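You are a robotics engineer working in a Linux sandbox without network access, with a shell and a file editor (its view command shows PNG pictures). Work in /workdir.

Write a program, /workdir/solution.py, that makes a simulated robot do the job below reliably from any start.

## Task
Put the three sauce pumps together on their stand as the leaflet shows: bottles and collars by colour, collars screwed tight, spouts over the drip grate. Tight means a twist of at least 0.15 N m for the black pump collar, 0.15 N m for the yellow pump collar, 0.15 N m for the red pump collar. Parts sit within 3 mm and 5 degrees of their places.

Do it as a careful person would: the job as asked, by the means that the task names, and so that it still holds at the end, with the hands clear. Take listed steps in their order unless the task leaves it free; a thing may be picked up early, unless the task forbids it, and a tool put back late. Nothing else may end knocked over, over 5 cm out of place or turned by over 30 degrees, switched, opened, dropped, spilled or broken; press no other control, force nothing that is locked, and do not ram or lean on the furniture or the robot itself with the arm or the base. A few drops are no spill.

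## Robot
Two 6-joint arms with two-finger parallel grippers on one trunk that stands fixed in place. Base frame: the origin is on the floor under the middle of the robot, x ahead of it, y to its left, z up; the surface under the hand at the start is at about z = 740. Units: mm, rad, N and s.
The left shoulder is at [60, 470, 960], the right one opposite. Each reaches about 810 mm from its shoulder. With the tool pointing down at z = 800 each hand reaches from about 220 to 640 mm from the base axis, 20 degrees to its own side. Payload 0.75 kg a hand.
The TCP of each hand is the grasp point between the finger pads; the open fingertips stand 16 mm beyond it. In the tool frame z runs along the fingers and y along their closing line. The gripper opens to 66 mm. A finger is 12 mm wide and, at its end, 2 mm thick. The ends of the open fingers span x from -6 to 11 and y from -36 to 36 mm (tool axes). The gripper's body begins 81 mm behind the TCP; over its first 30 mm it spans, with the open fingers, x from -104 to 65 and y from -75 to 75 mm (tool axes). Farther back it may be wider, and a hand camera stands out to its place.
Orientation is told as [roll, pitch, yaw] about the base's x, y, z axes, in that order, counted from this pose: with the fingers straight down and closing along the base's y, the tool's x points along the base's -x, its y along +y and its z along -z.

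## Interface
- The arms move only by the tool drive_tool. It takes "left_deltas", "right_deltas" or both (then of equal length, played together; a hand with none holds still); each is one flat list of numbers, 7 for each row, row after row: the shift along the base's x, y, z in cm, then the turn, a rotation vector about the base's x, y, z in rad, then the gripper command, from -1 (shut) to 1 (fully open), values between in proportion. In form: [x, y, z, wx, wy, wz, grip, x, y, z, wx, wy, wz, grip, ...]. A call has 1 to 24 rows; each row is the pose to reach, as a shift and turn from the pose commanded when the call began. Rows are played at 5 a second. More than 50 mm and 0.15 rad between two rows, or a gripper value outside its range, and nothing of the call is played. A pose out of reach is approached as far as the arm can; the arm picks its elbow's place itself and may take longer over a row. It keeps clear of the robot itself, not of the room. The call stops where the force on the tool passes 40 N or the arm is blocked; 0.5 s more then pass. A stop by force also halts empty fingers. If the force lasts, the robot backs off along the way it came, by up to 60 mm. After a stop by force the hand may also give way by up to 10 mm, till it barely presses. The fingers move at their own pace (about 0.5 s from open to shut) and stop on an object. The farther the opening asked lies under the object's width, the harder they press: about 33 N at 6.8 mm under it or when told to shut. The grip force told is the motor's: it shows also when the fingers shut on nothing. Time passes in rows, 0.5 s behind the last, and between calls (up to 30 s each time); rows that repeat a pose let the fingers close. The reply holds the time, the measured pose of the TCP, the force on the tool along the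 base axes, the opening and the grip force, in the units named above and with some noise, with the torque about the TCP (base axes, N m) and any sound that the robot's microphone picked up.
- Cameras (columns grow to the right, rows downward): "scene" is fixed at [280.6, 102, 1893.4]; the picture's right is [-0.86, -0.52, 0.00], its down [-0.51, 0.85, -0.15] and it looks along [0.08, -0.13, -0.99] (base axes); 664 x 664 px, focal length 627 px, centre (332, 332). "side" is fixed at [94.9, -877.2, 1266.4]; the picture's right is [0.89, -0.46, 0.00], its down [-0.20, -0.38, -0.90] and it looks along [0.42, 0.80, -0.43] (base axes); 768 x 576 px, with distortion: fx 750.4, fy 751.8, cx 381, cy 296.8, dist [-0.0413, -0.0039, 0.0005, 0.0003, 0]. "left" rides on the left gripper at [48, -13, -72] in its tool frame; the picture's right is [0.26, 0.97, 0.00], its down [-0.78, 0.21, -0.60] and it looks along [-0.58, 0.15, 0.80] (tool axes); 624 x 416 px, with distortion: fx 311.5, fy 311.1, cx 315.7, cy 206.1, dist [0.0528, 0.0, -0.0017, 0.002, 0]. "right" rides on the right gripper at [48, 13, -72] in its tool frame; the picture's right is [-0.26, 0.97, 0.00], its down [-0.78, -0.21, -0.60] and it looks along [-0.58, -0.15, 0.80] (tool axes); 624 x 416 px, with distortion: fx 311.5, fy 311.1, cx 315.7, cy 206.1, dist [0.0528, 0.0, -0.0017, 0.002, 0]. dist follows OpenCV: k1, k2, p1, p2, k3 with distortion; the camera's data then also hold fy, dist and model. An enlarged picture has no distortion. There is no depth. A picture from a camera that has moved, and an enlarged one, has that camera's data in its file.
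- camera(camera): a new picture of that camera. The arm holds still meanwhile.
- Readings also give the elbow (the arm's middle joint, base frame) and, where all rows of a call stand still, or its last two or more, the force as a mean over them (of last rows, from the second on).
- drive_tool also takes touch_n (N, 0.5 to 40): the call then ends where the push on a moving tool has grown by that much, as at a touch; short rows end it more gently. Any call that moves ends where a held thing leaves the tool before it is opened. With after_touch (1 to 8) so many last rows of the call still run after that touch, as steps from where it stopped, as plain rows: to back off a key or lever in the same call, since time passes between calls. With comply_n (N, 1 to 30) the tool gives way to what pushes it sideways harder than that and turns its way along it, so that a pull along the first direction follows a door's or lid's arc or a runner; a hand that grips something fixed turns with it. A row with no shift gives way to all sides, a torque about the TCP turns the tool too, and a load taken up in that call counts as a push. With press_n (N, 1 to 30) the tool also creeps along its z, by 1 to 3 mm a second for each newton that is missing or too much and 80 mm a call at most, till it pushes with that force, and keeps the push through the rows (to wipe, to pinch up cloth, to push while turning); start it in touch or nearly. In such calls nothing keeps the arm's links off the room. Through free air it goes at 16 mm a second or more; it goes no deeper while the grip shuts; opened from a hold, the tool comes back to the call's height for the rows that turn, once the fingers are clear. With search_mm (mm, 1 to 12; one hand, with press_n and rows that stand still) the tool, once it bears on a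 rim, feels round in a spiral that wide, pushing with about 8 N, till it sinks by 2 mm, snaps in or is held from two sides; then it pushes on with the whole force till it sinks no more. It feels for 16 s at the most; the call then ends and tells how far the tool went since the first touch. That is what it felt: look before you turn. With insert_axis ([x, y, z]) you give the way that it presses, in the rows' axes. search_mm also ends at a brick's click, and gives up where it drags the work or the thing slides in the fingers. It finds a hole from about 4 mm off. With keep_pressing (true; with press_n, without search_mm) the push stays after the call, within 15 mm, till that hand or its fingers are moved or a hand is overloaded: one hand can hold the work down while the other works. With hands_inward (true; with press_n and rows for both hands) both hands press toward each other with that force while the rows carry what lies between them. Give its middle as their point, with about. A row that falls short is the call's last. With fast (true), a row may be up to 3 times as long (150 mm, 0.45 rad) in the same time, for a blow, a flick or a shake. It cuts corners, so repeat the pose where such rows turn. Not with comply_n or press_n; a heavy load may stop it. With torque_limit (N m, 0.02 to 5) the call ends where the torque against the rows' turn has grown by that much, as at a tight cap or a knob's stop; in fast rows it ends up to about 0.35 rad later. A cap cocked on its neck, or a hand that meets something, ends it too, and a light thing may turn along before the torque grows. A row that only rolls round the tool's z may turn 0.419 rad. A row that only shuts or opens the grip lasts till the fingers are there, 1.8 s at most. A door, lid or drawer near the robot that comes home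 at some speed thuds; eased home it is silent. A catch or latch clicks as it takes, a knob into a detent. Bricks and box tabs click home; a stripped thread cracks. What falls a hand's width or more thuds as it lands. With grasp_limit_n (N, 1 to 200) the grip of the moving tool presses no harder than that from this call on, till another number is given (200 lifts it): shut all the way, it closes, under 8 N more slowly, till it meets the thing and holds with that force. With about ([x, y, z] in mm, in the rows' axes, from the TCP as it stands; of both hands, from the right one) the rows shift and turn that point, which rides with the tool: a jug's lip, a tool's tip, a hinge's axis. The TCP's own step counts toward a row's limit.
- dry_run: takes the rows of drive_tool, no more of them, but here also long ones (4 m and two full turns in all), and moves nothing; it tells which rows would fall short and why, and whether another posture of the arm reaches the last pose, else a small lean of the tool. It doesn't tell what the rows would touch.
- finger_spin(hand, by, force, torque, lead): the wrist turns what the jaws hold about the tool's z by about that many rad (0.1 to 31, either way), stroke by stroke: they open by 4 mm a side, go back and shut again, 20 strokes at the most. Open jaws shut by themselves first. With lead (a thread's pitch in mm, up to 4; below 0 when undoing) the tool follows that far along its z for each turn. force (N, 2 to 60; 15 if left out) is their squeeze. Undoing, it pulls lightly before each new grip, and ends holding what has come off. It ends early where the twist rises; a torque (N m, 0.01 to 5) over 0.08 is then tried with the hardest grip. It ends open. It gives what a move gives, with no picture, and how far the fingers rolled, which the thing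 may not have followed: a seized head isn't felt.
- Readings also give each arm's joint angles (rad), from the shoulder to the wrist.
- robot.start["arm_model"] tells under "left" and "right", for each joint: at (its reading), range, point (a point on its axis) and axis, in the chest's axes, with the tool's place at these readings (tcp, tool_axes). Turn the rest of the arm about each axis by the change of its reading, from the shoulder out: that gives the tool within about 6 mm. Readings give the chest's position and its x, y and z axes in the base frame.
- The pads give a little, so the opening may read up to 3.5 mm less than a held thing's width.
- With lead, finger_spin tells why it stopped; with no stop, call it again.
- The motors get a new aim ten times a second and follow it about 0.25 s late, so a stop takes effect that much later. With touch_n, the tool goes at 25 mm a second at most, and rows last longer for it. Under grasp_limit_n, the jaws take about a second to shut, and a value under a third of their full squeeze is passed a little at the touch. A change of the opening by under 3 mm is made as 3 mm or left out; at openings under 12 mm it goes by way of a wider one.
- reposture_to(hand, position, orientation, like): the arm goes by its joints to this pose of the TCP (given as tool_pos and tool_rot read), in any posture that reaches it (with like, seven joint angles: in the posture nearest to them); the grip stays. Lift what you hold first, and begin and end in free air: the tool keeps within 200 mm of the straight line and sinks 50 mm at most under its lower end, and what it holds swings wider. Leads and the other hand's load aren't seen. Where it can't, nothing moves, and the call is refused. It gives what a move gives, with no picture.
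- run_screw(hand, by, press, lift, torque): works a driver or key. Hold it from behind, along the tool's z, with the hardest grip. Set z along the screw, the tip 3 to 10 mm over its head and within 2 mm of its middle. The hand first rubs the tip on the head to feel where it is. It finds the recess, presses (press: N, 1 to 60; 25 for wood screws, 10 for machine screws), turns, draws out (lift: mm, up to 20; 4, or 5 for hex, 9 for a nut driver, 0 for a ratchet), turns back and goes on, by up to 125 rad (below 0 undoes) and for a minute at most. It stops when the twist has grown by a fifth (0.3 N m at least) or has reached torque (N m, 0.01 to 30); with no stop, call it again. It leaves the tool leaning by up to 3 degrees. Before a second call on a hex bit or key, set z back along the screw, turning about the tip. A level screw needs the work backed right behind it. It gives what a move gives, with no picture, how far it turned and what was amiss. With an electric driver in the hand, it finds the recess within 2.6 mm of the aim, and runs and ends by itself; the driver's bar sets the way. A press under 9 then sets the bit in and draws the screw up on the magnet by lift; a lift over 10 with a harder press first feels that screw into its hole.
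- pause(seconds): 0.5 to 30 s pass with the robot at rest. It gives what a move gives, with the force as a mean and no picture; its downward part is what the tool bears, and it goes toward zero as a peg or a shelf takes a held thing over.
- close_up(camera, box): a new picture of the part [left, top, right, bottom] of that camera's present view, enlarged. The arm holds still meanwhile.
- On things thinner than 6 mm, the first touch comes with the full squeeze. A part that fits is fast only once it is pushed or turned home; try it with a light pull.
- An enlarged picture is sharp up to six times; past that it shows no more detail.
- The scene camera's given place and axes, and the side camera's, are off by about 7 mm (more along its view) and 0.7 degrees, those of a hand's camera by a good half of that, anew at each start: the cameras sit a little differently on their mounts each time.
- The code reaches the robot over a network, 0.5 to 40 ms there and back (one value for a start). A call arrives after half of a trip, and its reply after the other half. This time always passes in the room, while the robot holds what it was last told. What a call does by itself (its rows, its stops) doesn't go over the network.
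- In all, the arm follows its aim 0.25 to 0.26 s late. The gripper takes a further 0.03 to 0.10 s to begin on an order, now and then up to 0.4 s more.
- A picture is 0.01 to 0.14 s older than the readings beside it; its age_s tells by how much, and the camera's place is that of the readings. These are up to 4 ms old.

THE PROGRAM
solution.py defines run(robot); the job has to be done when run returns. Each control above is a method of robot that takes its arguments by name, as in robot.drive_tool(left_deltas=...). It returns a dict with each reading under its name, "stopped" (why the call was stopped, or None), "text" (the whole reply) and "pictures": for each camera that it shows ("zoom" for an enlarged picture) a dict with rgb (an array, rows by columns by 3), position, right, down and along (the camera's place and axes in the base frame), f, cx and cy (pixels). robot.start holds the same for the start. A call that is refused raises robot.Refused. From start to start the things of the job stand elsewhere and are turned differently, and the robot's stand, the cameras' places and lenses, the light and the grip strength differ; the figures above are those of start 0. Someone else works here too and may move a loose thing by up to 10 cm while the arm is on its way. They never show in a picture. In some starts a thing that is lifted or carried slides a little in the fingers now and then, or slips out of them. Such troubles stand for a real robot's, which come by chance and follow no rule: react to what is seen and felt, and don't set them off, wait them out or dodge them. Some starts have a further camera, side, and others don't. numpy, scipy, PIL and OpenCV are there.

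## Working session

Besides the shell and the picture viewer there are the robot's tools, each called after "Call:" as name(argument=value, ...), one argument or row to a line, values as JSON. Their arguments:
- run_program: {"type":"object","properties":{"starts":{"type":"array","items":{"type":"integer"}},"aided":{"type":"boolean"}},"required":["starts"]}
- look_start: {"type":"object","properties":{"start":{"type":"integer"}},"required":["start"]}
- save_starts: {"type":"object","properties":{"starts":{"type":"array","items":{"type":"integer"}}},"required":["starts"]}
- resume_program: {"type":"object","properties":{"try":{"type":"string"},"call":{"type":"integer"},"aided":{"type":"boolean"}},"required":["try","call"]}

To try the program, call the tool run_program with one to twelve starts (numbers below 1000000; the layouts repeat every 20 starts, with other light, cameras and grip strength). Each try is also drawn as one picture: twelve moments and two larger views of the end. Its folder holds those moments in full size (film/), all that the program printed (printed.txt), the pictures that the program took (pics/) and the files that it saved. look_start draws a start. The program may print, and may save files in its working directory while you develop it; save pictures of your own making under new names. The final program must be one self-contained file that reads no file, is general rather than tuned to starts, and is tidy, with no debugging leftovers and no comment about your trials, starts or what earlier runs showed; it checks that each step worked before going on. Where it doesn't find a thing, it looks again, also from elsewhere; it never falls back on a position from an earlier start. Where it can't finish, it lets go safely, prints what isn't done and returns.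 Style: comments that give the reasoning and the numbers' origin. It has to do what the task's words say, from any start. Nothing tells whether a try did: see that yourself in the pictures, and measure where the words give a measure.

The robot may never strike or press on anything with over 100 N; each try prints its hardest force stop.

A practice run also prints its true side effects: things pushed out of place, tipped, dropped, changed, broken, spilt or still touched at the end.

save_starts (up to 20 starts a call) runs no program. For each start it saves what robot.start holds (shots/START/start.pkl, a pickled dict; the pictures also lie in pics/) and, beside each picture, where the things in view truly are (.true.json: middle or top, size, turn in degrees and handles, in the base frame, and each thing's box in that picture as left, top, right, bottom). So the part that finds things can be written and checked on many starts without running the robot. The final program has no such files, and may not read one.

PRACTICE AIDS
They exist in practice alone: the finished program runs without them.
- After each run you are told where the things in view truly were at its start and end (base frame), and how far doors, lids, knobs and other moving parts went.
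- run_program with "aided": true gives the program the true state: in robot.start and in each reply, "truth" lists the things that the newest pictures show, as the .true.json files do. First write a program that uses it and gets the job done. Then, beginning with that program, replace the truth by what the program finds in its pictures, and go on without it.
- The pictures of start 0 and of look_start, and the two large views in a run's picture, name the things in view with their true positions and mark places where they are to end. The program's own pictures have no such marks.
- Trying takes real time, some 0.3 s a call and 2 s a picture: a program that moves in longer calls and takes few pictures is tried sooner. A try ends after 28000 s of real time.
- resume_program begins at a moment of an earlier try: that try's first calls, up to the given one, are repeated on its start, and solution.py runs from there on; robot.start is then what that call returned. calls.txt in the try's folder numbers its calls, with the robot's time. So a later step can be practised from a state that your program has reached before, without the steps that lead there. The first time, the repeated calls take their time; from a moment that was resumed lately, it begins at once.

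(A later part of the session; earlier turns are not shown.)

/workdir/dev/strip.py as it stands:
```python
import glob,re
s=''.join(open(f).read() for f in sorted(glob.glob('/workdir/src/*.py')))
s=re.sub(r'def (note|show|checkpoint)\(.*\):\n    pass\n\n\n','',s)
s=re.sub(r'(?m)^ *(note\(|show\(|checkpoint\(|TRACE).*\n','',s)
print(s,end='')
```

Call:
run_program(
  starts=[30,31,32,33,34,35,36,37,38,39],
  aided=true,
)

```text
start 30: the program ran to its end; ended at 39 s after 37 calls; force stops 0; side effects: none; picture: runs/049_start30/film.png
truly, at the start (base frame, mm): sauce stand middle [437.0, 41.0, 757.0], turned -125.0 degrees; black sauce bottle middle [597.0, 331.0, 799.0], turned 86.0 degrees; pump barrel middle [607.0, -383.0, 757.0], turned 180.0 degrees; pump spring middle [437.0, -298.0, 759.0], turned -129.0 degrees; pump head middle [466.0, -178.0, 777.0], turned -89.0 degrees; yellow sauce bottle middle [619.0, 212.0, 799.0], turned 134.0 degrees; pump barrel middle [596.0, -261.0, 757.0], turned 175.0 degrees; pump spring middle [349.0, -324.0, 759.0], turned -84.0 degrees; pump head middle [449.0, -231.0, 755.0], turned -141.0 degrees; red sauce bottle middle [545.0, 448.0, 799.0], turned 103.0 degrees; pump barrel middle [649.0, -214.0, 753.0], turned 135.0 degrees; pump spring middle [300.0, -324.0, 751.0], turned -9.0 degrees; pump head middle [464.0, -421.0, 751.0], turned -39.0 degrees; drip gutter middle [422.0, 407.0, 756.0], turned -89.0 degrees; drip grate middle [343.0, 340.0, 758.0], turned -90.0 degrees; black pump collar middle [430.0, 243.0, 760.0], turned 20.0 degrees
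truly, at the end (base frame, mm): sauce stand middle [437.0, 41.0, 757.0], turned -125.0 degrees; black sauce bottle middle [597.0, 331.0, 799.0], turned 86.0 degrees; pump barrel middle [607.0, -383.0, 757.0], turned 180.0 degrees; pump spring middle [437.0, -298.0, 759.0], turned -129.0 degrees; pump head middle [466.0, -178.0, 777.0], turned -89.0 degrees; yellow sauce bottle middle [619.0, 212.0, 799.0], turned 134.0 degrees; pump barrel middle [596.0, -261.0, 757.0], turned 175.0 degrees; pump spring middle [349.0, -324.0, 759.0], turned -84.0 degrees; pump head middle [449.0, -231.0, 755.0], turned -141.0 degrees; red sauce bottle middle [545.0, 448.0, 799.0], turned 103.0 degrees; pump barrel middle [649.0, -214.0, 753.0], turned 135.0 degrees; pump spring middle [300.0, -324.0, 751.0], turned -9.0 degrees; pump head middle [464.0, -421.0, 751.0], turned -39.0 degrees; drip gutter middle [422.0, 407.0, 756.0], turned -89.0 degrees; drip grate middle [343.0, 340.0, 758.0], turned -90.0 degrees; black pump collar middle [430.0, 243.0, 760.0], turned 20.0 degrees

start 31: the program ran to its end; ended at 39 s after 37 calls; force stops 0; side effects: none; picture: runs/049_start31/film.png
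truly, at the start (base frame, mm): sauce stand middle [500.0, -10.0, 757.0], turned -90.0 degrees; black sauce bottle middle [586.0, 307.0, 799.0], turned -99.0 degrees; pump barrel middle [593.0, -388.0, 757.0], turned -4.0 degrees; pump spring middle [357.0, -138.0, 751.0], turned -159.0 degrees; pump head middle [494.0, -193.0, 750.0], turned 11.0 degrees; yellow sauce bottle middle [551.0, 198.0, 799.0], turned 41.0 degrees; pump barrel middle [613.0, -188.0, 757.0], turned -32.0 degrees; pump spring middle [296.0, -187.0, 751.0], turned -83.0 degrees; pump head middle [455.0, -310.0, 777.0], turned -90.0 degrees; red sauce bottle middle [562.0, 384.0, 799.0], turned -91.0 degrees; pump barrel middle [542.0, -385.0, 788.0], turned 125.0 degrees; pump spring middle [454.0, -176.0, 759.0], turned -113.0 degrees; pump head middle [455.0, -395.0, 777.0], turned -90.0 degrees; drip gutter middle [405.0, 302.0, 756.0], turned -91.0 degrees; drip grate middle [338.0, 303.0, 758.0], turned -91.0 degrees; black pump collar middle [474.0, 215.0, 760.0], turned -91.0 degrees
truly, at the end (base frame, mm): sauce stand middle [500.0, -10.0, 757.0], turned -90.0 degrees; black sauce bottle middle [586.0, 307.0, 799.0], turned -99.0 degrees; pump barrel middle [593.0, -388.0, 757.0], turned -4.0 degrees; pump spring middle [357.0, -138.0, 751.0], turned -159.0 degrees; pump head middle [494.0, -193.0, 750.0], turned 11.0 degrees; yellow sauce bottle middle [551.0, 198.0, 799.0], turned 41.0 degrees; pump barrel middle [613.0, -188.0, 757.0], turned -32.0 degrees; pump spring middle [296.0, -187.0, 751.0], turned -83.0 degrees; pump head middle [455.0, -310.0, 777.0], turned -90.0 degrees; red sauce bottle middle [562.0, 384.0, 799.0], turned -91.0 degrees; pump barrel middle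 [542.0, -385.0, 788.0], turned 125.0 degrees; pump spring middle [454.0, -176.0, 759.0], turned -113.0 degrees; pump head middle [455.0, -395.0, 777.0], turned -90.0 degrees; drip gutter middle [405.0, 302.0, 756.0], turned -91.0 degrees; drip grate middle [338.0, 303.0, 758.0], turned -91.0 degrees; black pump collar middle [474.0, 215.0, 760.0], turned -91.0 degrees

start 32: the program ran to its end; ended at 43 s after 40 calls; force stops 0; side effects: none; picture: runs/049_start32/film.png
truly, at the start (base frame, mm): sauce stand middle [492.0, -12.0, 757.0], turned 23.0 degrees; black sauce bottle middle [565.0, 290.0, 799.0], turned -90.0 degrees; pump barrel middle [654.0, -387.0, 753.0], turned -97.0 degrees; pump spring middle [297.0, -224.0, 746.0], turned -90.0 degrees; pump head middle [404.0, -188.0, 750.0], turned 159.0 degrees; yellow sauce bottle middle [661.0, 257.0, 795.0], turned 21.0 degrees; pump barrel middle [634.0, -276.0, 752.0], turned -42.0 degrees; pump spring middle [336.0, -406.0, 759.0], turned -22.0 degrees; pump head middle [430.0, -319.0, 755.0], turned -76.0 degrees; red sauce bottle middle [648.0, 408.0, 795.0], turned -177.0 degrees; pump barrel middle [654.0, -320.0, 753.0], turned 124.0 degrees; pump spring middle [320.0, -348.0, 759.0], turned 150.0 degrees; pump head middle [428.0, -382.0, 755.0], turned 102.0 degrees; drip gutter middle [410.0, 290.0, 756.0], turned -90.0 degrees; drip grate middle [343.0, 290.0, 758.0], turned -90.0 degrees; black pump collar middle [480.0, 205.0, 760.0], turned -90.0 degrees
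truly, at the end (base frame, mm): sauce stand middle [492.0, -12.0, 757.0], turned 23.0 degrees; black sauce bottle middle [565.0, 290.0, 799.0], turned -90.0 degrees; pump barrel middle [654.0, -387.0, 753.0], turned -97.0 degrees; pump spring middle [297.0, -224.0, 746.0], turned -90.0 degrees; pump head middle [404.0, -188.0, 750.0], turned 159.0 degrees; yellow sauce bottle middle [661.0, 257.0, 795.0], turned 21.0 degrees; pump barrel middle [634.0, -276.0, 752.0], turned -42.0 degrees; pump spring middle [336.0, -406.0, 759.0], turned -22.0 degrees; pump head middle [430.0, -319.0, 755.0], turned -76.0 degrees; red sauce bottle middle [648.0, 408.0, 795.0], turned -177.0 degrees; pump barrel middle [654.0, -320.0, 753.0], turned 124.0 degrees; pump spring middle [320.0, -348.0, 759.0], turned 150.0 degrees; pump head middle [428.0, -382.0, 755.0], turned 102.0 degrees; drip gutter middle [410.0, 290.0, 756.0], turned -90.0 degrees; drip grate middle [343.0, 290.0, 758.0], turned -90.0 degrees; black pump collar middle [480.0, 205.0, 760.0], turned -90.0 degrees

start 33: the program ran to its end; ended at 39 s after 38 calls; force stops 0; side effects: none; picture: runs/049_start33/film.png
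truly, at the start (base frame, mm): sauce stand middle [531.0, 98.0, 757.0], turned -92.0 degrees; black sauce bottle middle [701.0, 349.0, 795.0], turned 72.0 degrees; pump barrel middle [625.0, -129.0, 794.0], turned 164.0 degrees; pump spring middle [416.0, -86.0, 759.0], turned -179.0 degrees; pump head middle [537.0, -276.0, 759.0], turned 61.0 degrees; yellow sauce bottle middle [659.0, 192.0, 767.0], turned -95.0 degrees; pump barrel middle [671.0, -122.0, 752.0], turned 86.0 degrees; pump spring middle [360.0, -284.0, 759.0], turned -145.0 degrees; pump head middle [459.0, -237.0, 755.0], turned 1.0 degrees; red sauce bottle middle [615.0, 504.0, 799.0], turned -27.0 degrees; pump barrel middle [709.0, -269.0, 749.0], turned 5.0 degrees; pump spring middle [453.0, -170.0, 759.0], turned 160.0 degrees; pump head middle [373.0, -213.0, 753.0], turned -74.0 degrees; drip gutter middle [456.0, 441.0, 756.0], turned 93.0 degrees; drip grate middle [393.0, 390.0, 758.0], turned -90.0 degrees; black pump collar middle [519.0, 328.0, 760.0], turned 30.0 degrees
truly, at the end (base frame, mm): sauce stand middle [531.0, 98.0, 757.0], turned -92.0 degrees; black sauce bottle middle [701.0, 349.0, 795.0], turned 72.0 degrees; pump barrel middle [625.0, -129.0, 794.0], turned 164.0 degrees; pump spring middle [416.0, -86.0, 759.0], turned -179.0 degrees; pump head middle [537.0, -276.0, 759.0], turned 61.0 degrees; yellow sauce bottle middle [659.0, 192.0, 767.0], turned -95.0 degrees; pump barrel middle [671.0, -122.0, 752.0], turned 86.0 degrees; pump spring middle [360.0, -284.0, 759.0], turned -145.0 degrees; pump head middle [459.0, -237.0, 755.0], turned 1.0 degrees; red sauce bottle middle [615.0, 504.0, 799.0], turned -27.0 degrees; pump barrel middle [709.0, -269.0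, 749.0], turned 5.0 degrees; pump spring middle [453.0, -170.0, 759.0], turned 160.0 degrees; pump head middle [373.0, -213.0, 753.0], turned -74.0 degrees; drip gutter middle [456.0, 441.0, 756.0], turned 93.0 degrees; drip grate middle [393.0, 390.0, 758.0], turned -90.0 degrees; black pump collar middle [519.0, 328.0, 760.0], turned 30.0 degrees

start 34: the program ran to its end; ended at 39 s after 37 calls; force stops 0; side effects: none; picture: runs/049_start34/film.png
truly, at the start (base frame, mm): sauce stand middle [523.0, -33.0, 757.0], turned 172.0 degrees; black sauce bottle middle [710.0, 226.0, 795.0], turned 61.0 degrees; pump barrel middle [670.0, -453.0, 754.0], turned -119.0 degrees; pump spring middle [504.0, -224.0, 759.0], turned -48.0 degrees; pump head middle [343.0, -394.0, 753.0], turned -57.0 degrees; yellow sauce bottle middle [624.0, 171.0, 799.0], turned -89.0 degrees; pump barrel middle [678.0, -323.0, 753.0], turned 113.0 degrees; pump spring middle [337.0, -233.0, 746.0], turned -96.0 degrees; pump head middle [493.0, -349.0, 777.0], turned -96.0 degrees; red sauce bottle middle [650.0, 335.0, 799.0], turned -85.0 degrees; pump barrel middle [660.0, -367.0, 757.0], turned -44.0 degrees; pump spring middle [429.0, -299.0, 759.0], turned 159.0 degrees; pump head middle [442.0, -414.0, 756.0], turned 113.0 degrees; drip gutter middle [468.0, 253.0, 756.0], turned -89.0 degrees; drip grate middle [401.0, 252.0, 758.0], turned -89.0 degrees; black pump collar middle [554.0, 115.0, 759.0], turned 6.0 degrees
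truly, at the end (base frame, mm): sauce stand middle [523.0, -33.0, 757.0], turned 172.0 degrees; black sauce bottle middle [710.0, 226.0, 795.0], turned 61.0 degrees; pump barrel middle [670.0, -453.0, 754.0], turned -119.0 degrees; pump spring middle [504.0, -224.0, 759.0], turned -48.0 degrees; pump head middle [343.0, -394.0, 753.0], turned -57.0 degrees; yellow sauce bottle middle [624.0, 171.0, 799.0], turned -89.0 degrees; pump barrel middle [678.0, -323.0, 753.0], turned 113.0 degrees; pump spring middle [337.0, -233.0, 746.0], turned -96.0 degrees; pump head middle [493.0, -349.0, 777.0], turned -96.0 degrees; red sauce bottle middle [650.0, 335.0, 799.0], turned -85.0 degrees; pump barrel middle [660.0, -367.0, 757.0], turned -44.0 degrees; pump spring middle [429.0, -299.0, 759.0], turned 159.0 degrees; pump head middle [442.0, -414.0, 756.0], turned 113.0 degrees; drip gutter middle [468.0, 253.0, 756.0], turned -89.0 degrees; drip grate middle [401.0, 252.0, 758.0], turned -89.0 degrees; black pump collar middle [554.0, 115.0, 759.0], turned 6.0 degrees

start 35: the program ran to its end; ended at 39 s after 37 calls; force stops 0; side effects: none; picture: runs/049_start35/film.png
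truly, at the start (base frame, mm): sauce stand middle [500.0, -10.0, 757.0], turned -90.0 degrees; black sauce bottle middle [652.0, 349.0, 795.0], turned -76.0 degrees; pump barrel middle [586.0, -406.0, 758.0], turned -11.0 degrees; pump spring middle [487.0, -194.0, 759.0], turned 114.0 degrees; pump head middle [359.0, -163.0, 751.0], turned -130.0 degrees; yellow sauce bottle middle [622.0, 159.0, 799.0], turned -113.0 degrees; pump barrel middle [629.0, -397.0, 753.0], turned 134.0 degrees; pump spring middle [374.0, -240.0, 759.0], turned -132.0 degrees; pump head middle [444.0, -319.0, 777.0], turned -87.0 degrees; red sauce bottle middle [562.0, 393.0, 799.0], turned 7.0 degrees; pump barrel middle [643.0, -339.0, 753.0], turned -88.0 degrees; pump spring middle [380.0, -331.0, 759.0], turned -10.0 degrees; pump head middle [457.0, -439.0, 752.0], turned -54.0 degrees; drip gutter middle [410.0, 290.0, 756.0], turned -90.0 degrees; drip grate middle [340.0, 324.0, 758.0], turned 98.0 degrees; black pump collar middle [495.0, 227.0, 760.0], turned -121.0 degrees
truly, at the end (base frame, mm): sauce stand middle [500.0, -10.0, 757.0], turned -90.0 degrees; black sauce bottle middle [652.0, 349.0, 795.0], turned -76.0 degrees; pump barrel middle [586.0, -406.0, 758.0], turned -11.0 degrees; pump spring middle [487.0, -194.0, 759.0], turned 114.0 degrees; pump head middle [359.0, -163.0, 751.0], turned -130.0 degrees; yellow sauce bottle middle [622.0, 159.0, 799.0], turned -113.0 degrees; pump barrel middle [629.0, -397.0, 753.0], turned 134.0 degrees; pump spring middle [374.0, -240.0, 759.0], turned -132.0 degrees; pump head middle [444.0, -319.0, 777.0], turned -87.0 degrees; red sauce bottle middle [562.0, 393.0, 799.0], turned 7.0 degrees; pump barrel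 middle [643.0, -339.0, 753.0], turned -88.0 degrees; pump spring middle [380.0, -331.0, 759.0], turned -10.0 degrees; pump head middle [457.0, -439.0, 752.0], turned -54.0 degrees; drip gutter middle [410.0, 290.0, 756.0], turned -90.0 degrees; drip grate middle [340.0, 324.0, 758.0], turned 98.0 degrees; black pump collar middle [495.0, 227.0, 760.0], turned -121.0 degrees

start 36: the program ran to its end; ended at 44 s after 40 calls; force stops 0; side effects: none; picture: runs/049_start36/film.png
truly, at the start (base frame, mm): sauce stand middle [493.0, -74.0, 757.0], turned -15.0 degrees; black sauce bottle middle [656.0, 220.0, 799.0], turned 108.0 degrees; pump barrel middle [598.0, -403.0, 787.0], turned -60.0 degrees; pump spring middle [392.0, -409.0, 759.0], turned -177.0 degrees; pump head middle [524.0, -301.0, 755.0], turned -173.0 degrees; yellow sauce bottle middle [663.0, 99.0, 799.0], turned -179.0 degrees; pump barrel middle [745.0, -378.0, 749.0], turned 20.0 degrees; pump spring middle [345.0, -377.0, 751.0], turned -56.0 degrees; pump head middle [520.0, -359.0, 777.0], turned -93.0 degrees; red sauce bottle middle [770.0, 257.0, 791.0], turned -163.0 degrees; pump barrel middle [716.0, -442.0, 752.0], turned -93.0 degrees; pump spring middle [406.0, -305.0, 759.0], turned 127.0 degrees; pump head middle [453.0, -274.0, 757.0], turned -120.0 degrees; drip gutter middle [473.0, 227.0, 756.0], turned -90.0 degrees; drip grate middle [406.0, 228.0, 758.0], turned -90.0 degrees; black pump collar middle [552.0, 120.0, 760.0], turned -6.0 degrees
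truly, at the end (base frame, mm): sauce stand middle [493.0, -74.0, 757.0], turned -15.0 degrees; black sauce bottle middle [656.0, 220.0, 799.0], turned 108.0 degrees; pump barrel middle [598.0, -403.0, 787.0], turned -60.0 degrees; pump spring middle [392.0, -409.0, 759.0], turned -177.0 degrees; pump head middle [524.0, -301.0, 755.0], turned -173.0 degrees; yellow sauce bottle middle [663.0, 99.0, 799.0], turned -179.0 degrees; pump barrel middle [745.0, -378.0, 749.0], turned 20.0 degrees; pump spring middle [345.0, -377.0, 751.0], turned -56.0 degrees; pump head middle [520.0, -359.0, 777.0], turned -93.0 degrees; red sauce bottle middle [770.0, 257.0, 791.0], turned -163.0 degrees; pump barrel middle [716.0, -442.0, 752.0], turned -93.0 degrees; pump spring middle [406.0, -305.0, 759.0], turned 127.0 degrees; pump head middle [453.0, -274.0, 757.0], turned -120.0 degrees; drip gutter middle [473.0, 227.0, 756.0], turned -90.0 degrees; drip grate middle [406.0, 228.0, 758.0], turned -90.0 degrees; black pump collar middle [552.0, 120.0, 760.0], turned -6.0 degrees

start 37: the program ran to its end; ended at 38 s after 38 calls; force stops 0; side effects: none; picture: runs/049_start37/film.png
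truly, at the start (base frame, mm): sauce stand middle [480.0, -17.0, 757.0], turned -92.0 degrees; black sauce bottle middle [659.0, 279.0, 795.0], turned -165.0 degrees; pump barrel middle [525.0, -427.0, 757.0], turned 167.0 degrees; pump spring middle [398.0, -283.0, 759.0], turned -42.0 degrees; pump head middle [465.0, -233.0, 777.0], turned -89.0 degrees; yellow sauce bottle middle [572.0, 214.0, 799.0], turned -4.0 degrees; pump barrel middle [647.0, -394.0, 757.0], turned -120.0 degrees; pump spring middle [504.0, -196.0, 759.0], turned -82.0 degrees; pump head middle [504.0, -346.0, 761.0], turned 105.0 degrees; red sauce bottle middle [574.0, 405.0, 799.0], turned -111.0 degrees; pump barrel middle [688.0, -261.0, 749.0], turned 4.0 degrees; pump spring middle [407.0, -361.0, 759.0], turned 113.0 degrees; pump head middle [291.0, -241.0, 749.0], turned -79.0 degrees; drip gutter middle [410.0, 290.0, 756.0], turned -90.0 degrees; drip grate middle [343.0, 290.0, 758.0], turned -90.0 degrees; black pump collar middle [480.0, 159.0, 760.0], turned 102.0 degrees
truly, at the end (base frame, mm): sauce stand middle [480.0, -17.0, 757.0], turned -92.0 degrees; black sauce bottle middle [659.0, 279.0, 795.0], turned -165.0 degrees; pump barrel middle [525.0, -427.0, 757.0], turned 167.0 degrees; pump spring middle [398.0, -283.0, 759.0], turned -42.0 degrees; pump head middle [465.0, -233.0, 777.0], turned -89.0 degrees; yellow sauce bottle middle [572.0, 214.0, 799.0], turned -4.0 degrees; pump barrel middle [647.0, -394.0, 757.0], turned -120.0 degrees; pump spring middle [504.0, -196.0, 759.0], turned -82.0 degrees; pump head middle [504.0, -346.0, 761.0], turned 105.0 degrees; red sauce bottle middle [574.0, 405.0, 799.0], turned -111.0 degrees; pump barrel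 middle [688.0, -261.0, 749.0], turned 4.0 degrees; pump spring middle [407.0, -361.0, 759.0], turned 113.0 degrees; pump head middle [291.0, -241.0, 749.0], turned -79.0 degrees; drip gutter middle [410.0, 290.0, 756.0], turned -90.0 degrees; drip grate middle [343.0, 290.0, 758.0], turned -90.0 degrees; black pump collar middle [480.0, 159.0, 760.0], turned 102.0 degrees

start 38: the program ran to its end; ended at 38 s after 37 calls; force stops 0; side effects: none; picture: runs/049_start38/film.png
truly, at the start (base frame, mm): sauce stand middle [484.0, 15.0, 757.0], turned 18.0 degrees; black sauce bottle middle [697.0, 341.0, 767.0], turned -89.0 degrees; pump barrel middle [625.0, -410.0, 757.0], turned -148.0 degrees; pump spring middle [308.0, -218.0, 759.0], turned 10.0 degrees; pump head middle [401.0, -386.0, 757.0], turned -108.0 degrees; yellow sauce bottle middle [564.0, 245.0, 799.0], turned 150.0 degrees; pump barrel middle [544.0, -150.0, 749.0], turned 69.0 degrees; pump spring middle [392.0, -131.0, 751.0], turned -16.0 degrees; pump head middle [317.0, -331.0, 753.0], turned 57.0 degrees; red sauce bottle middle [562.0, 389.0, 799.0], turned -89.0 degrees; pump barrel middle [661.0, -339.0, 749.0], turned 7.0 degrees; pump spring middle [477.0, -165.0, 751.0], turned 117.0 degrees; pump head middle [449.0, -281.0, 755.0], turned -174.0 degrees; drip gutter middle [409.0, 300.0, 756.0], turned -89.0 degrees; drip grate middle [342.0, 299.0, 758.0], turned -89.0 degrees; black pump collar middle [473.0, 177.0, 760.0], turned -59.0 degrees
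truly, at the end (base frame, mm): sauce stand middle [484.0, 15.0, 757.0], turned 18.0 degrees; black sauce bottle middle [697.0, 341.0, 767.0], turned -89.0 degrees; pump barrel middle [625.0, -410.0, 757.0], turned -148.0 degrees; pump spring middle [308.0, -218.0, 759.0], turned 10.0 degrees; pump head middle [401.0, -386.0, 757.0], turned -108.0 degrees; yellow sauce bottle middle [564.0, 245.0, 799.0], turned 150.0 degrees; pump barrel middle [544.0, -150.0, 749.0], turned 69.0 degrees; pump spring middle [392.0, -131.0, 751.0], turned -16.0 degrees; pump head middle [317.0, -331.0, 753.0], turned 57.0 degrees; red sauce bottle middle [562.0, 389.0, 799.0], turned -89.0 degrees; pump barrel middle [661.0, -339.0, 749.0], turned 7.0 degrees; pump spring middle [477.0, -165.0, 751.0], turned 117.0 degrees; pump head middle [449.0, -281.0, 755.0], turned -174.0 degrees; drip gutter middle [409.0, 300.0, 756.0], turned -89.0 degrees; drip grate middle [342.0, 299.0, 758.0], turned -89.0 degrees; black pump collar middle [473.0, 177.0, 760.0], turned -59.0 degrees

start 39: the program ran to its end; ended at 45 s after 41 calls; force stops 0; side effects: none; picture: runs/049_start39/film.png
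truly, at the start (base frame, mm): sauce stand middle [419.0, 148.0, 757.0], turned -35.0 degrees; black sauce bottle middle [654.0, 431.0, 795.0], turned 56.0 degrees; pump barrel middle [646.0, -191.0, 753.0], turned 82.0 degrees; pump spring middle [389.0, -15.0, 751.0], turned -7.0 degrees; pump head middle [487.0, -60.0, 755.0], turned -144.0 degrees; yellow sauce bottle middle [563.0, 357.0, 799.0], turned -87.0 degrees; pump barrel middle [641.0, -114.0, 753.0], turned 131.0 degrees; pump spring middle [316.0, -209.0, 759.0], turned 85.0 degrees; pump head middle [413.0, -49.0, 753.0], turned -178.0 degrees; red sauce bottle middle [776.0, 496.0, 791.0], turned -59.0 degrees; pump barrel middle [636.0, -36.0, 749.0], turned -12.0 degrees; pump spring middle [292.0, -265.0, 751.0], turned -171.0 degrees; pump head middle [455.0, -245.0, 777.0], turned -90.0 degrees; drip gutter middle [404.0, 435.0, 756.0], turned -87.0 degrees; drip grate middle [337.0, 432.0, 758.0], turned -87.0 degrees; black pump collar middle [478.0, 353.0, 760.0], turned -87.0 degrees
truly, at the end (base frame, mm): sauce stand middle [419.0, 148.0, 757.0], turned -35.0 degrees; black sauce bottle middle [654.0, 431.0, 795.0], turned 56.0 degrees; pump barrel middle [646.0, -191.0, 753.0], turned 82.0 degrees; pump spring middle [389.0, -15.0, 751.0], turned -7.0 degrees; pump head middle [487.0, -60.0, 755.0], turned -144.0 degrees; yellow sauce bottle middle [563.0, 357.0, 799.0], turned -87.0 degrees; pump barrel middle [641.0, -114.0, 753.0], turned 131.0 degrees; pump spring middle [316.0, -209.0, 759.0], turned 85.0 degrees; pump head middle [413.0, -49.0, 753.0], turned -178.0 degrees; red sauce bottle middle [776.0, 496.0, 791.0], turned -59.0 degrees; pump barrel middle [636.0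, -36.0, 749.0], turned -12.0 degrees; pump spring middle [292.0, -265.0, 751.0], turned -171.0 degrees; pump head middle [455.0, -245.0, 777.0], turned -90.0 degrees; drip gutter middle [404.0, 435.0, 756.0], turned -87.0 degrees; drip grate middle [337.0, 432.0, 758.0], turned -87.0 degrees; black pump collar middle [478.0, 353.0, 760.0], turned -87.0 degrees
```

```bash
cd /workdir && ls && wc -l src/*.py && cat build.sh
```

```text
build.sh
dev
old
pics
runs
shots
solution.py
src
start0
   180 src/a_geometry.py
   146 src/b_shapes.py
   116 src/b_things.py
   351 src/c_vision.py
   259 src/d_arm.py
   175 src/e_calibration.py
   204 src/f_world.py
   228 src/g_planning.py
   264 src/h_handling.py
   266 src/i_fitting.py
   229 src/j_job.py
  2418 total
#!/bin/bash
# ./build.sh            -> final solution.py (dev lines stripped); ./build.sh exp.py -> dev solution with experiment
cd /workdir
cat src/*.py dev/devtools.py > dev/lib.py
if [ -z "$1" ]; then python3 dev/strip.py > solution.py; else cat dev/lib.py "$@" > solution.py; fi
python3 -m py_compile solution.py && rm -rf __pycache__
```

```bash
cd /workdir && cat src/a_geometry.py src/b_shapes.py
```

```text
import contextlib
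import dataclasses
import functools
import itertools

import cv2
import numpy as np
from scipy.optimize import least_squares
from scipy.spatial import ConvexHull
from scipy.spatial.transform import Rotation

cv2.setNumThreads(1)

# ---------------------------------------------------------------------------
# Poses are 4 x 4 matrices in the base frame; lengths in mm, angles in rad.
# ---------------------------------------------------------------------------

X, Y, Z = np.eye(3)
DOWN = np.diag([-1.0, 1.0, -1.0])  # the tool's axes at orientation [0, 0, 0]
TABLE = 740.0                      # height of the table top, from the robot's description
rad = np.radians
norm = np.linalg.norm


class Trouble(Exception):
    """A step did not work; the message says what was seen or felt."""


def unit(v):
    v = np.asarray(v, float)
    return v / np.maximum(norm(v, axis=-1, keepdims=True), 1e-12)


def rotation(vector):
    return cv2.Rodrigues(np.asarray(vector, float))[0]


def rotvec(R):
    return Rotation.from_matrix(R).as_rotvec()


def rx(a):
    c, s = np.cos(a), np.sin(a)
    return np.array([[1, 0, 0], [0, c, -s], [0, s, c]])


def ry(a):
    c, s = np.cos(a), np.sin(a)
    return np.array([[c, 0, s], [0, 1, 0], [-s, 0, c]])


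def rz(a):
    c, s = np.cos(a), np.sin(a)
    return np.array([[c, -s, 0], [s, c, 0], [0, 0, 1]])


def pose(p=(0, 0, 0), R=np.eye(3)):
    T = np.eye(4)
    T[:3, :3], T[:3, 3] = R, p
    return T


def inverse(T):
    return pose(-T[:3, :3].T @ T[:3, 3], T[:3, :3].T)


def apply(T, points):
    return np.asarray(points) @ T[:3, :3].T + T[:3, 3]


def shifted(T, by):
    T = T.copy()
    T[..., :3, 3] += by
    return T


def backed(T, distance):
    """A tool pose drawn back along the fingers."""
    return shifted(T, -distance * T[..., :3, 2])


def nudged(T, step):
    """T shifted by step[:3] and turned about its own origin by step[3:] (base axes)."""
    return pose(T[:3, 3] + step[:3], rotation(step[3:]) @ T[:3, :3])


def turn_about(point, R):
    return pose(point - R @ point, R)


def gap(A, B):
    """The step that takes pose A to pose B."""
    return np.r_[B[:3, 3] - A[:3, 3], rotvec(B[:3, :3] @ A[:3, :3].T)]


def frame(z, x):
    """Axes with this z, and with x as near to the given one as can be."""
    z = unit(z)
    y = unit(np.cross(z, x))
    return np.column_stack([np.cross(y, z), y, z])


def angle(a, b):
    return np.arccos(np.clip(unit(a) @ unit(b), -1, 1))


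def heading(v):
    return np.arctan2(v[1], v[0])


def wrap(a, period=2 * np.pi):
    return (a + period / 2) % period - period / 2


# ---------------------------------------------------------------------------
# Kinematics. The lengths and ranges are those of robot.start["arm_model"].
# Joint vectors leave out the fixed third reading, and the left arm's mirrored
# joints are negated, so that one set of formulas serves both arms.
# ---------------------------------------------------------------------------

SIDE = {"left": 1, "right": -1}
MIRROR = {"left": np.array([-1, 1, 1, -1, 1, -1]), "right": np.ones(6)}
SHOULDER = {hand: np.array([60.0, 470.0 * s, 960.0]) for hand, s in SIDE.items()}
UPPER_ARM = np.array([59.55, 0.0, 300.0])
FOREARM, HAND = 300.0, 199.8
LOWEST = np.array([-3.054, -1.815, 0.035, -3.054, -1.833, -3.054])
HIGHEST = np.array([3.054, 1.222, 3.107, 3.054, 2.199, 3.054])
WRIST_TO_TOOL = ry(np.pi / 2)


def links(base, q):
    """The poses of the forearm (at the elbow, x along it) and of the tool, for a shoulder at base."""
    R = rz(q[0]) @ ry(q[1])
    forearm = pose(base + R @ UPPER_ARM, R @ ry(q[2] - np.pi / 2))
    R = forearm[:3, :3] @ rx(q[3]) @ ry(q[4]) @ rx(q[5])
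    return forearm, pose(apply(forearm, X * FOREARM) + R[:, 0] * HAND, R @ WRIST_TO_TOOL)


def forward(base, q):
    return links(base, q)[1]


def posture(base, T):
    """The joint vectors, elbow up and wrist bent down, for tool poses; NaN out of reach."""
    wrist = T[..., :3, 3] - T[..., :3, 2] * HAND - base
    out, span, upper = norm(wrist[..., :2], axis=-1), norm(wrist, axis=-1), norm(UPPER_ARM)
    span = np.where((span > 60) & (span < upper + FOREARM - 1), span, np.nan)
    rise = np.arctan2(wrist[..., 2], out) + np.arccos((upper**2 + span**2 - FOREARM**2) / (2 * upper * span))
    pitch = np.arctan2(upper * np.sin(rise) - wrist[..., 2], out - upper * np.cos(rise))
    waist, shoulder = np.arctan2(wrist[..., 1], wrist[..., 0]), np.arctan2(UPPER_ARM[2], UPPER_ARM[0]) - rise
    along = np.stack([np.cos(waist) * np.cos(pitch), np.sin(waist) * np.cos(pitch), -np.sin(pitch)], -1)
    across = np.stack([-np.sin(waist), np.cos(waist), 0 * waist], -1)
    M = np.stack([along, across, np.cross(along, across)], -2) @ T[..., :3, :3] @ WRIST_TO_TOOL.T
    return np.stack([waist, shoulder, pitch - shoulder + np.pi / 2, np.arctan2(M[..., 1, 0], -M[..., 2, 0]),
                     np.arccos(np.clip(M[..., 0, 0], -1, 1)), np.arctan2(M[..., 0, 1], M[..., 0, 2])], -1)


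def posture_near(base, T, like):
    return like + wrap(posture(base, T) - like)


def jacobian(q, point=(0, 0, 0)):
    """How a point of the tool shifts, and how the tool turns, with each joint."""
    T = forward(0, q) @ pose(point)
    return np.column_stack([gap(T, forward(0, q + 1e-5 * d) @ pose(point)) / 1e-5 for d in np.eye(6)])


def workable(q, spare=0.08):
    """Inside the ranges, and clear of the stretched elbow and of the straight wrist,
    where small moves of the tool need large ones of the joints."""
    return (np.all((q > LOWEST + spare) & (q < HIGHEST - spare), -1)
            & (q[..., 2] > 0.36 + spare) & (q[..., 4] > 0.17 + spare))


def strain(q):
    """A cost that grows toward those bounds, and with a twisted wrist."""
    twists = np.abs(q[..., [3, 5]])
    cost = (3 * np.maximum(0.85 - q[..., 2], 0) + 3 * np.maximum(0.6 - q[..., 4], 0)
            + 2 * np.maximum(twists - 2.5, 0).sum(-1) + twists @ [0.1, 0.03])
    return np.where(workable(q, 0.12), cost, np.inf)


# ---------------------------------------------------------------------------
# Shapes: unions of convex solids, with the rims of holes drawn on as marks.
# One description serves for fitting to pictures and for keeping clear.
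# ---------------------------------------------------------------------------

def ring(z, radius, half=(0, 0), at=(0, 0)):
    """A circle at the height z; with half sizes, a rectangle with corners of that radius."""
    turn = np.linspace(0, np.pi / 2, 5 if any(half) else 9)
    quarter = np.column_stack([np.cos(turn), np.sin(turn)]) * radius + np.maximum(np.subtract(half, radius), 0)
    flat = np.vstack([quarter, quarter[::-1] * [-1, 1], -quarter, quarter[::-1] * [1, -1]]) + at
    return np.column_stack([flat, np.full(len(flat), float(z))])


def lathe(*profile):
    """The points of a round solid, from pairs of height and radius."""
    return np.vstack([ring(z, radius) for z, radius in profile])


def slab(low, high, half, corner, at=(0, 0)):
    return np.vstack([ring(z, corner, half, at) for z in (low, high)])


def block(xs, ys, zs):
    return np.array(list(itertools.product(xs, ys, zs)), float)


def rod(a, b, radius):
    along = np.subtract(b, a)
    return apply(pose(a, frame(along, X)), lathe((0, radius), (norm(along), radius)))


class Shape:
    def __init__(self, solids, marks=(), coil=None, blur=0.15):
        """coil is the centre line and the radius of a wire, drawn in place of the solids.
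        blur is how far (mm) highlights and rounded edges move the outline in a picture."""
        self.blur = blur
        self.hulls = [ConvexHull(points) for points in solids]
        self.corners = np.vstack([hull.points[hull.vertices] for hull in self.hulls])
        self.middle, self.half = (self.corners.min(0) + self.corners.max(0)) / 2, np.ptp(self.corners, axis=0) / 2
        self.radius = norm(self.corners - self.middle, axis=1).max()
        planes = [np.unique(np.round(hull.equations, 5), axis=0) for hull in self.hulls]
        self.planes, self.firsts = np.vstack(planes), np.cumsum([0] + [len(p) for p in planes[:-1]])
        # An edge is its two ends and the normals of its two faces. Marks get opposite normals,
        # which makes them count from every side.
        edges = [[a, b, Z, -Z] for loop in marks for a, b in zip(loop, np.roll(loop, -1, 0))]
        self.wire = coil[1] if coil else 0.0
        if coil:
            edges += [[a, b, Z, -Z] for a, b in zip(coil[0], coil[0][1:])]
        for hull in [] if coil else self.hulls:
            normals = hull.equations[:, :3]
            for (i, k), j in np.ndenumerate(hull.neighbors):
                if i < j and normals[i] @ normals[j] < 0.9999:
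                    edges.append([*hull.points[np.delete(hull.simplices[i], k)], normals[i], normals[j]])
        self.edges = np.array(edges)
        self.sharp = (self.edges[:, 2] * self.edges[:, 3]).sum(1) < np.cos(rad(50))

    def skin(self):
        """Points on the surface, 2.5 mm apart (farther on large things)."""
        step = max(2.5, self.radius / 28)
        triangles = np.vstack([hull.points[hull.simplices] for hull in self.hulls])
        area = norm(np.cross(triangles[:, 1] - triangles[:, 0], triangles[:, 2] - triangles[:, 0]), axis=1) / 2
        chance = np.random.default_rng(0)
        count = int(6 * area.sum() / step**2)
        points = np.einsum("nk,nkd->nd", chance.dirichlet([1, 1, 1], count),
                           triangles[chance.choice(len(area), count, p=area / area.sum())])
        rims = self.edges[self.sharp]
        points = np.vstack([self.corners, *np.linspace(rims[:, 0], rims[:, 1], 60), points])
        return points[np.unique(np.floor(points / step), axis=0, return_index=True)[1]]

    def core(self):
        """A few points well inside."""
        chance = np.random.default_rng(0)
        points = self.middle + self.half * chance.uniform(-1, 1, (4000, 3))
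        depth = self.distance(points)
        return points[depth < 0.3 * depth.min()][:24]

    def distance(self, points):
        """How far these points lie outside (negative: inside); too small off the corners."""
        heights = points @ self.planes[:, :3].T + self.planes[:, 3]
        return np.maximum.reduceat(heights, self.firsts, axis=-1).min(-1)

    def hides(self, eye, points, grown=-0.3):
        """Whether the solids, grown by so much, stand between the eye and each point."""
        rate = (points - eye) @ self.planes[:, :3].T
        at = (grown - self.planes[:, :3] @ eye - self.planes[:, 3]) / np.where(rate == 0, 1e-9, rate)
        enter = np.maximum.reduceat(np.where(rate < 0, at, 0), self.firsts, axis=1)
        leave = np.minimum.reduceat(np.where(rate < 0, 1, at), self.firsts, axis=1)
        return (enter < np.minimum(leave, 1)).any(1)

    def showing(self, eye):
        """The running length, as seen from there, of the edges that face the eye or bound the shape."""
        a, b, first, second = self.edges.transpose(1, 0, 2)
        sight = unit(eye - a)
        facing = (first * sight).sum(1) > 0, (second * sight).sum(1) > 0
        return np.cumsum(norm(np.cross(b - a, sight), axis=1) * ((facing[0] != facing[1]) | (self.sharp & facing[0])))

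    def outline(self, eye, count):
        """Points and directions of the edges that show from there, evenly spread as seen."""
        a, b, ends = self.edges[:, 0], self.edges[:, 1], self.showing(eye)
        at = (np.arange(count) + 0.5) * ends[-1] / count
        which = np.searchsorted(ends, at)
        starts = np.r_[0, ends][which]
        along = (b - a)[which]
        points = a[which] + along * ((at - starts) / (ends[which] - starts))[:, None]
        if self.wire:
            return points + self.wire * unit(np.cross(along, eye - points)) * (-1) ** np.arange(count)[:, None], unit(along)
        seen = ~self.hides(eye, points)
        return points[seen], unit(along[seen])


def clearance(moving, obstacles, enough=10.0, floor=TABLE):
    """The least gap between two lists of shapes with poses, or to the table; at most enough."""
    least = enough
    for shape, T in moving:
        least = min(least, (shape.corners @ T[2, :3]).min() + T[2, 3] - floor)
        back = inverse(T)
        for other, place in obstacles:
            into = back @ place
            pairs = (shape, other, into), (other, shape, inverse(into))
            if all(np.all(np.abs(apply(M, b.middle) - a.middle) < a.half + np.abs(M[:3, :3]) @ b.half + least) for a, b, M in pairs):
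                for a, b, M in pairs:
                    points = apply(M, b.skin)
                    points = points[np.all(np.abs(points - a.middle) < a.half + max(least, 0), axis=1)]
                    least = min(least, a.distance(points).min(initial=least))
    return least


# The hand in its tool frame, as measured in pictures of it: a finger, which tapers to its tip,
# and the slide's housing with the camera, the block opposite that, and the wrist.
TIP = np.array([2.0, 0.0, 16.0])
FINGERS = [Shape([np.vstack([block((-5, 9), (0, 2.5 * s), [16]), block((-24, 31), (7 * s, 31 * s), [-62])])]) for s in (1, -1)]
PALM = Shape([block((-35, 37), (-76, 76), (-112, -62)), block((36, 68), (-28, 28), (-110, -74)),
              block((-112, -35), (-33, 33), (-140, -82)), block((-45, 45), (-40, 40), (-235, -112))])
ARM_TUBE = Shape([block((-30, FOREARM + 30), (-38, 38), (-35, 35))])


def fingers(T, opening):
    return [(finger, shifted(T, T[:3, 1] * s * opening / 2)) for finger, s in zip(FINGERS, (1, -1))]


def gripper(T, opening):
    return [*fingers(T, opening), (PALM, T)]
```

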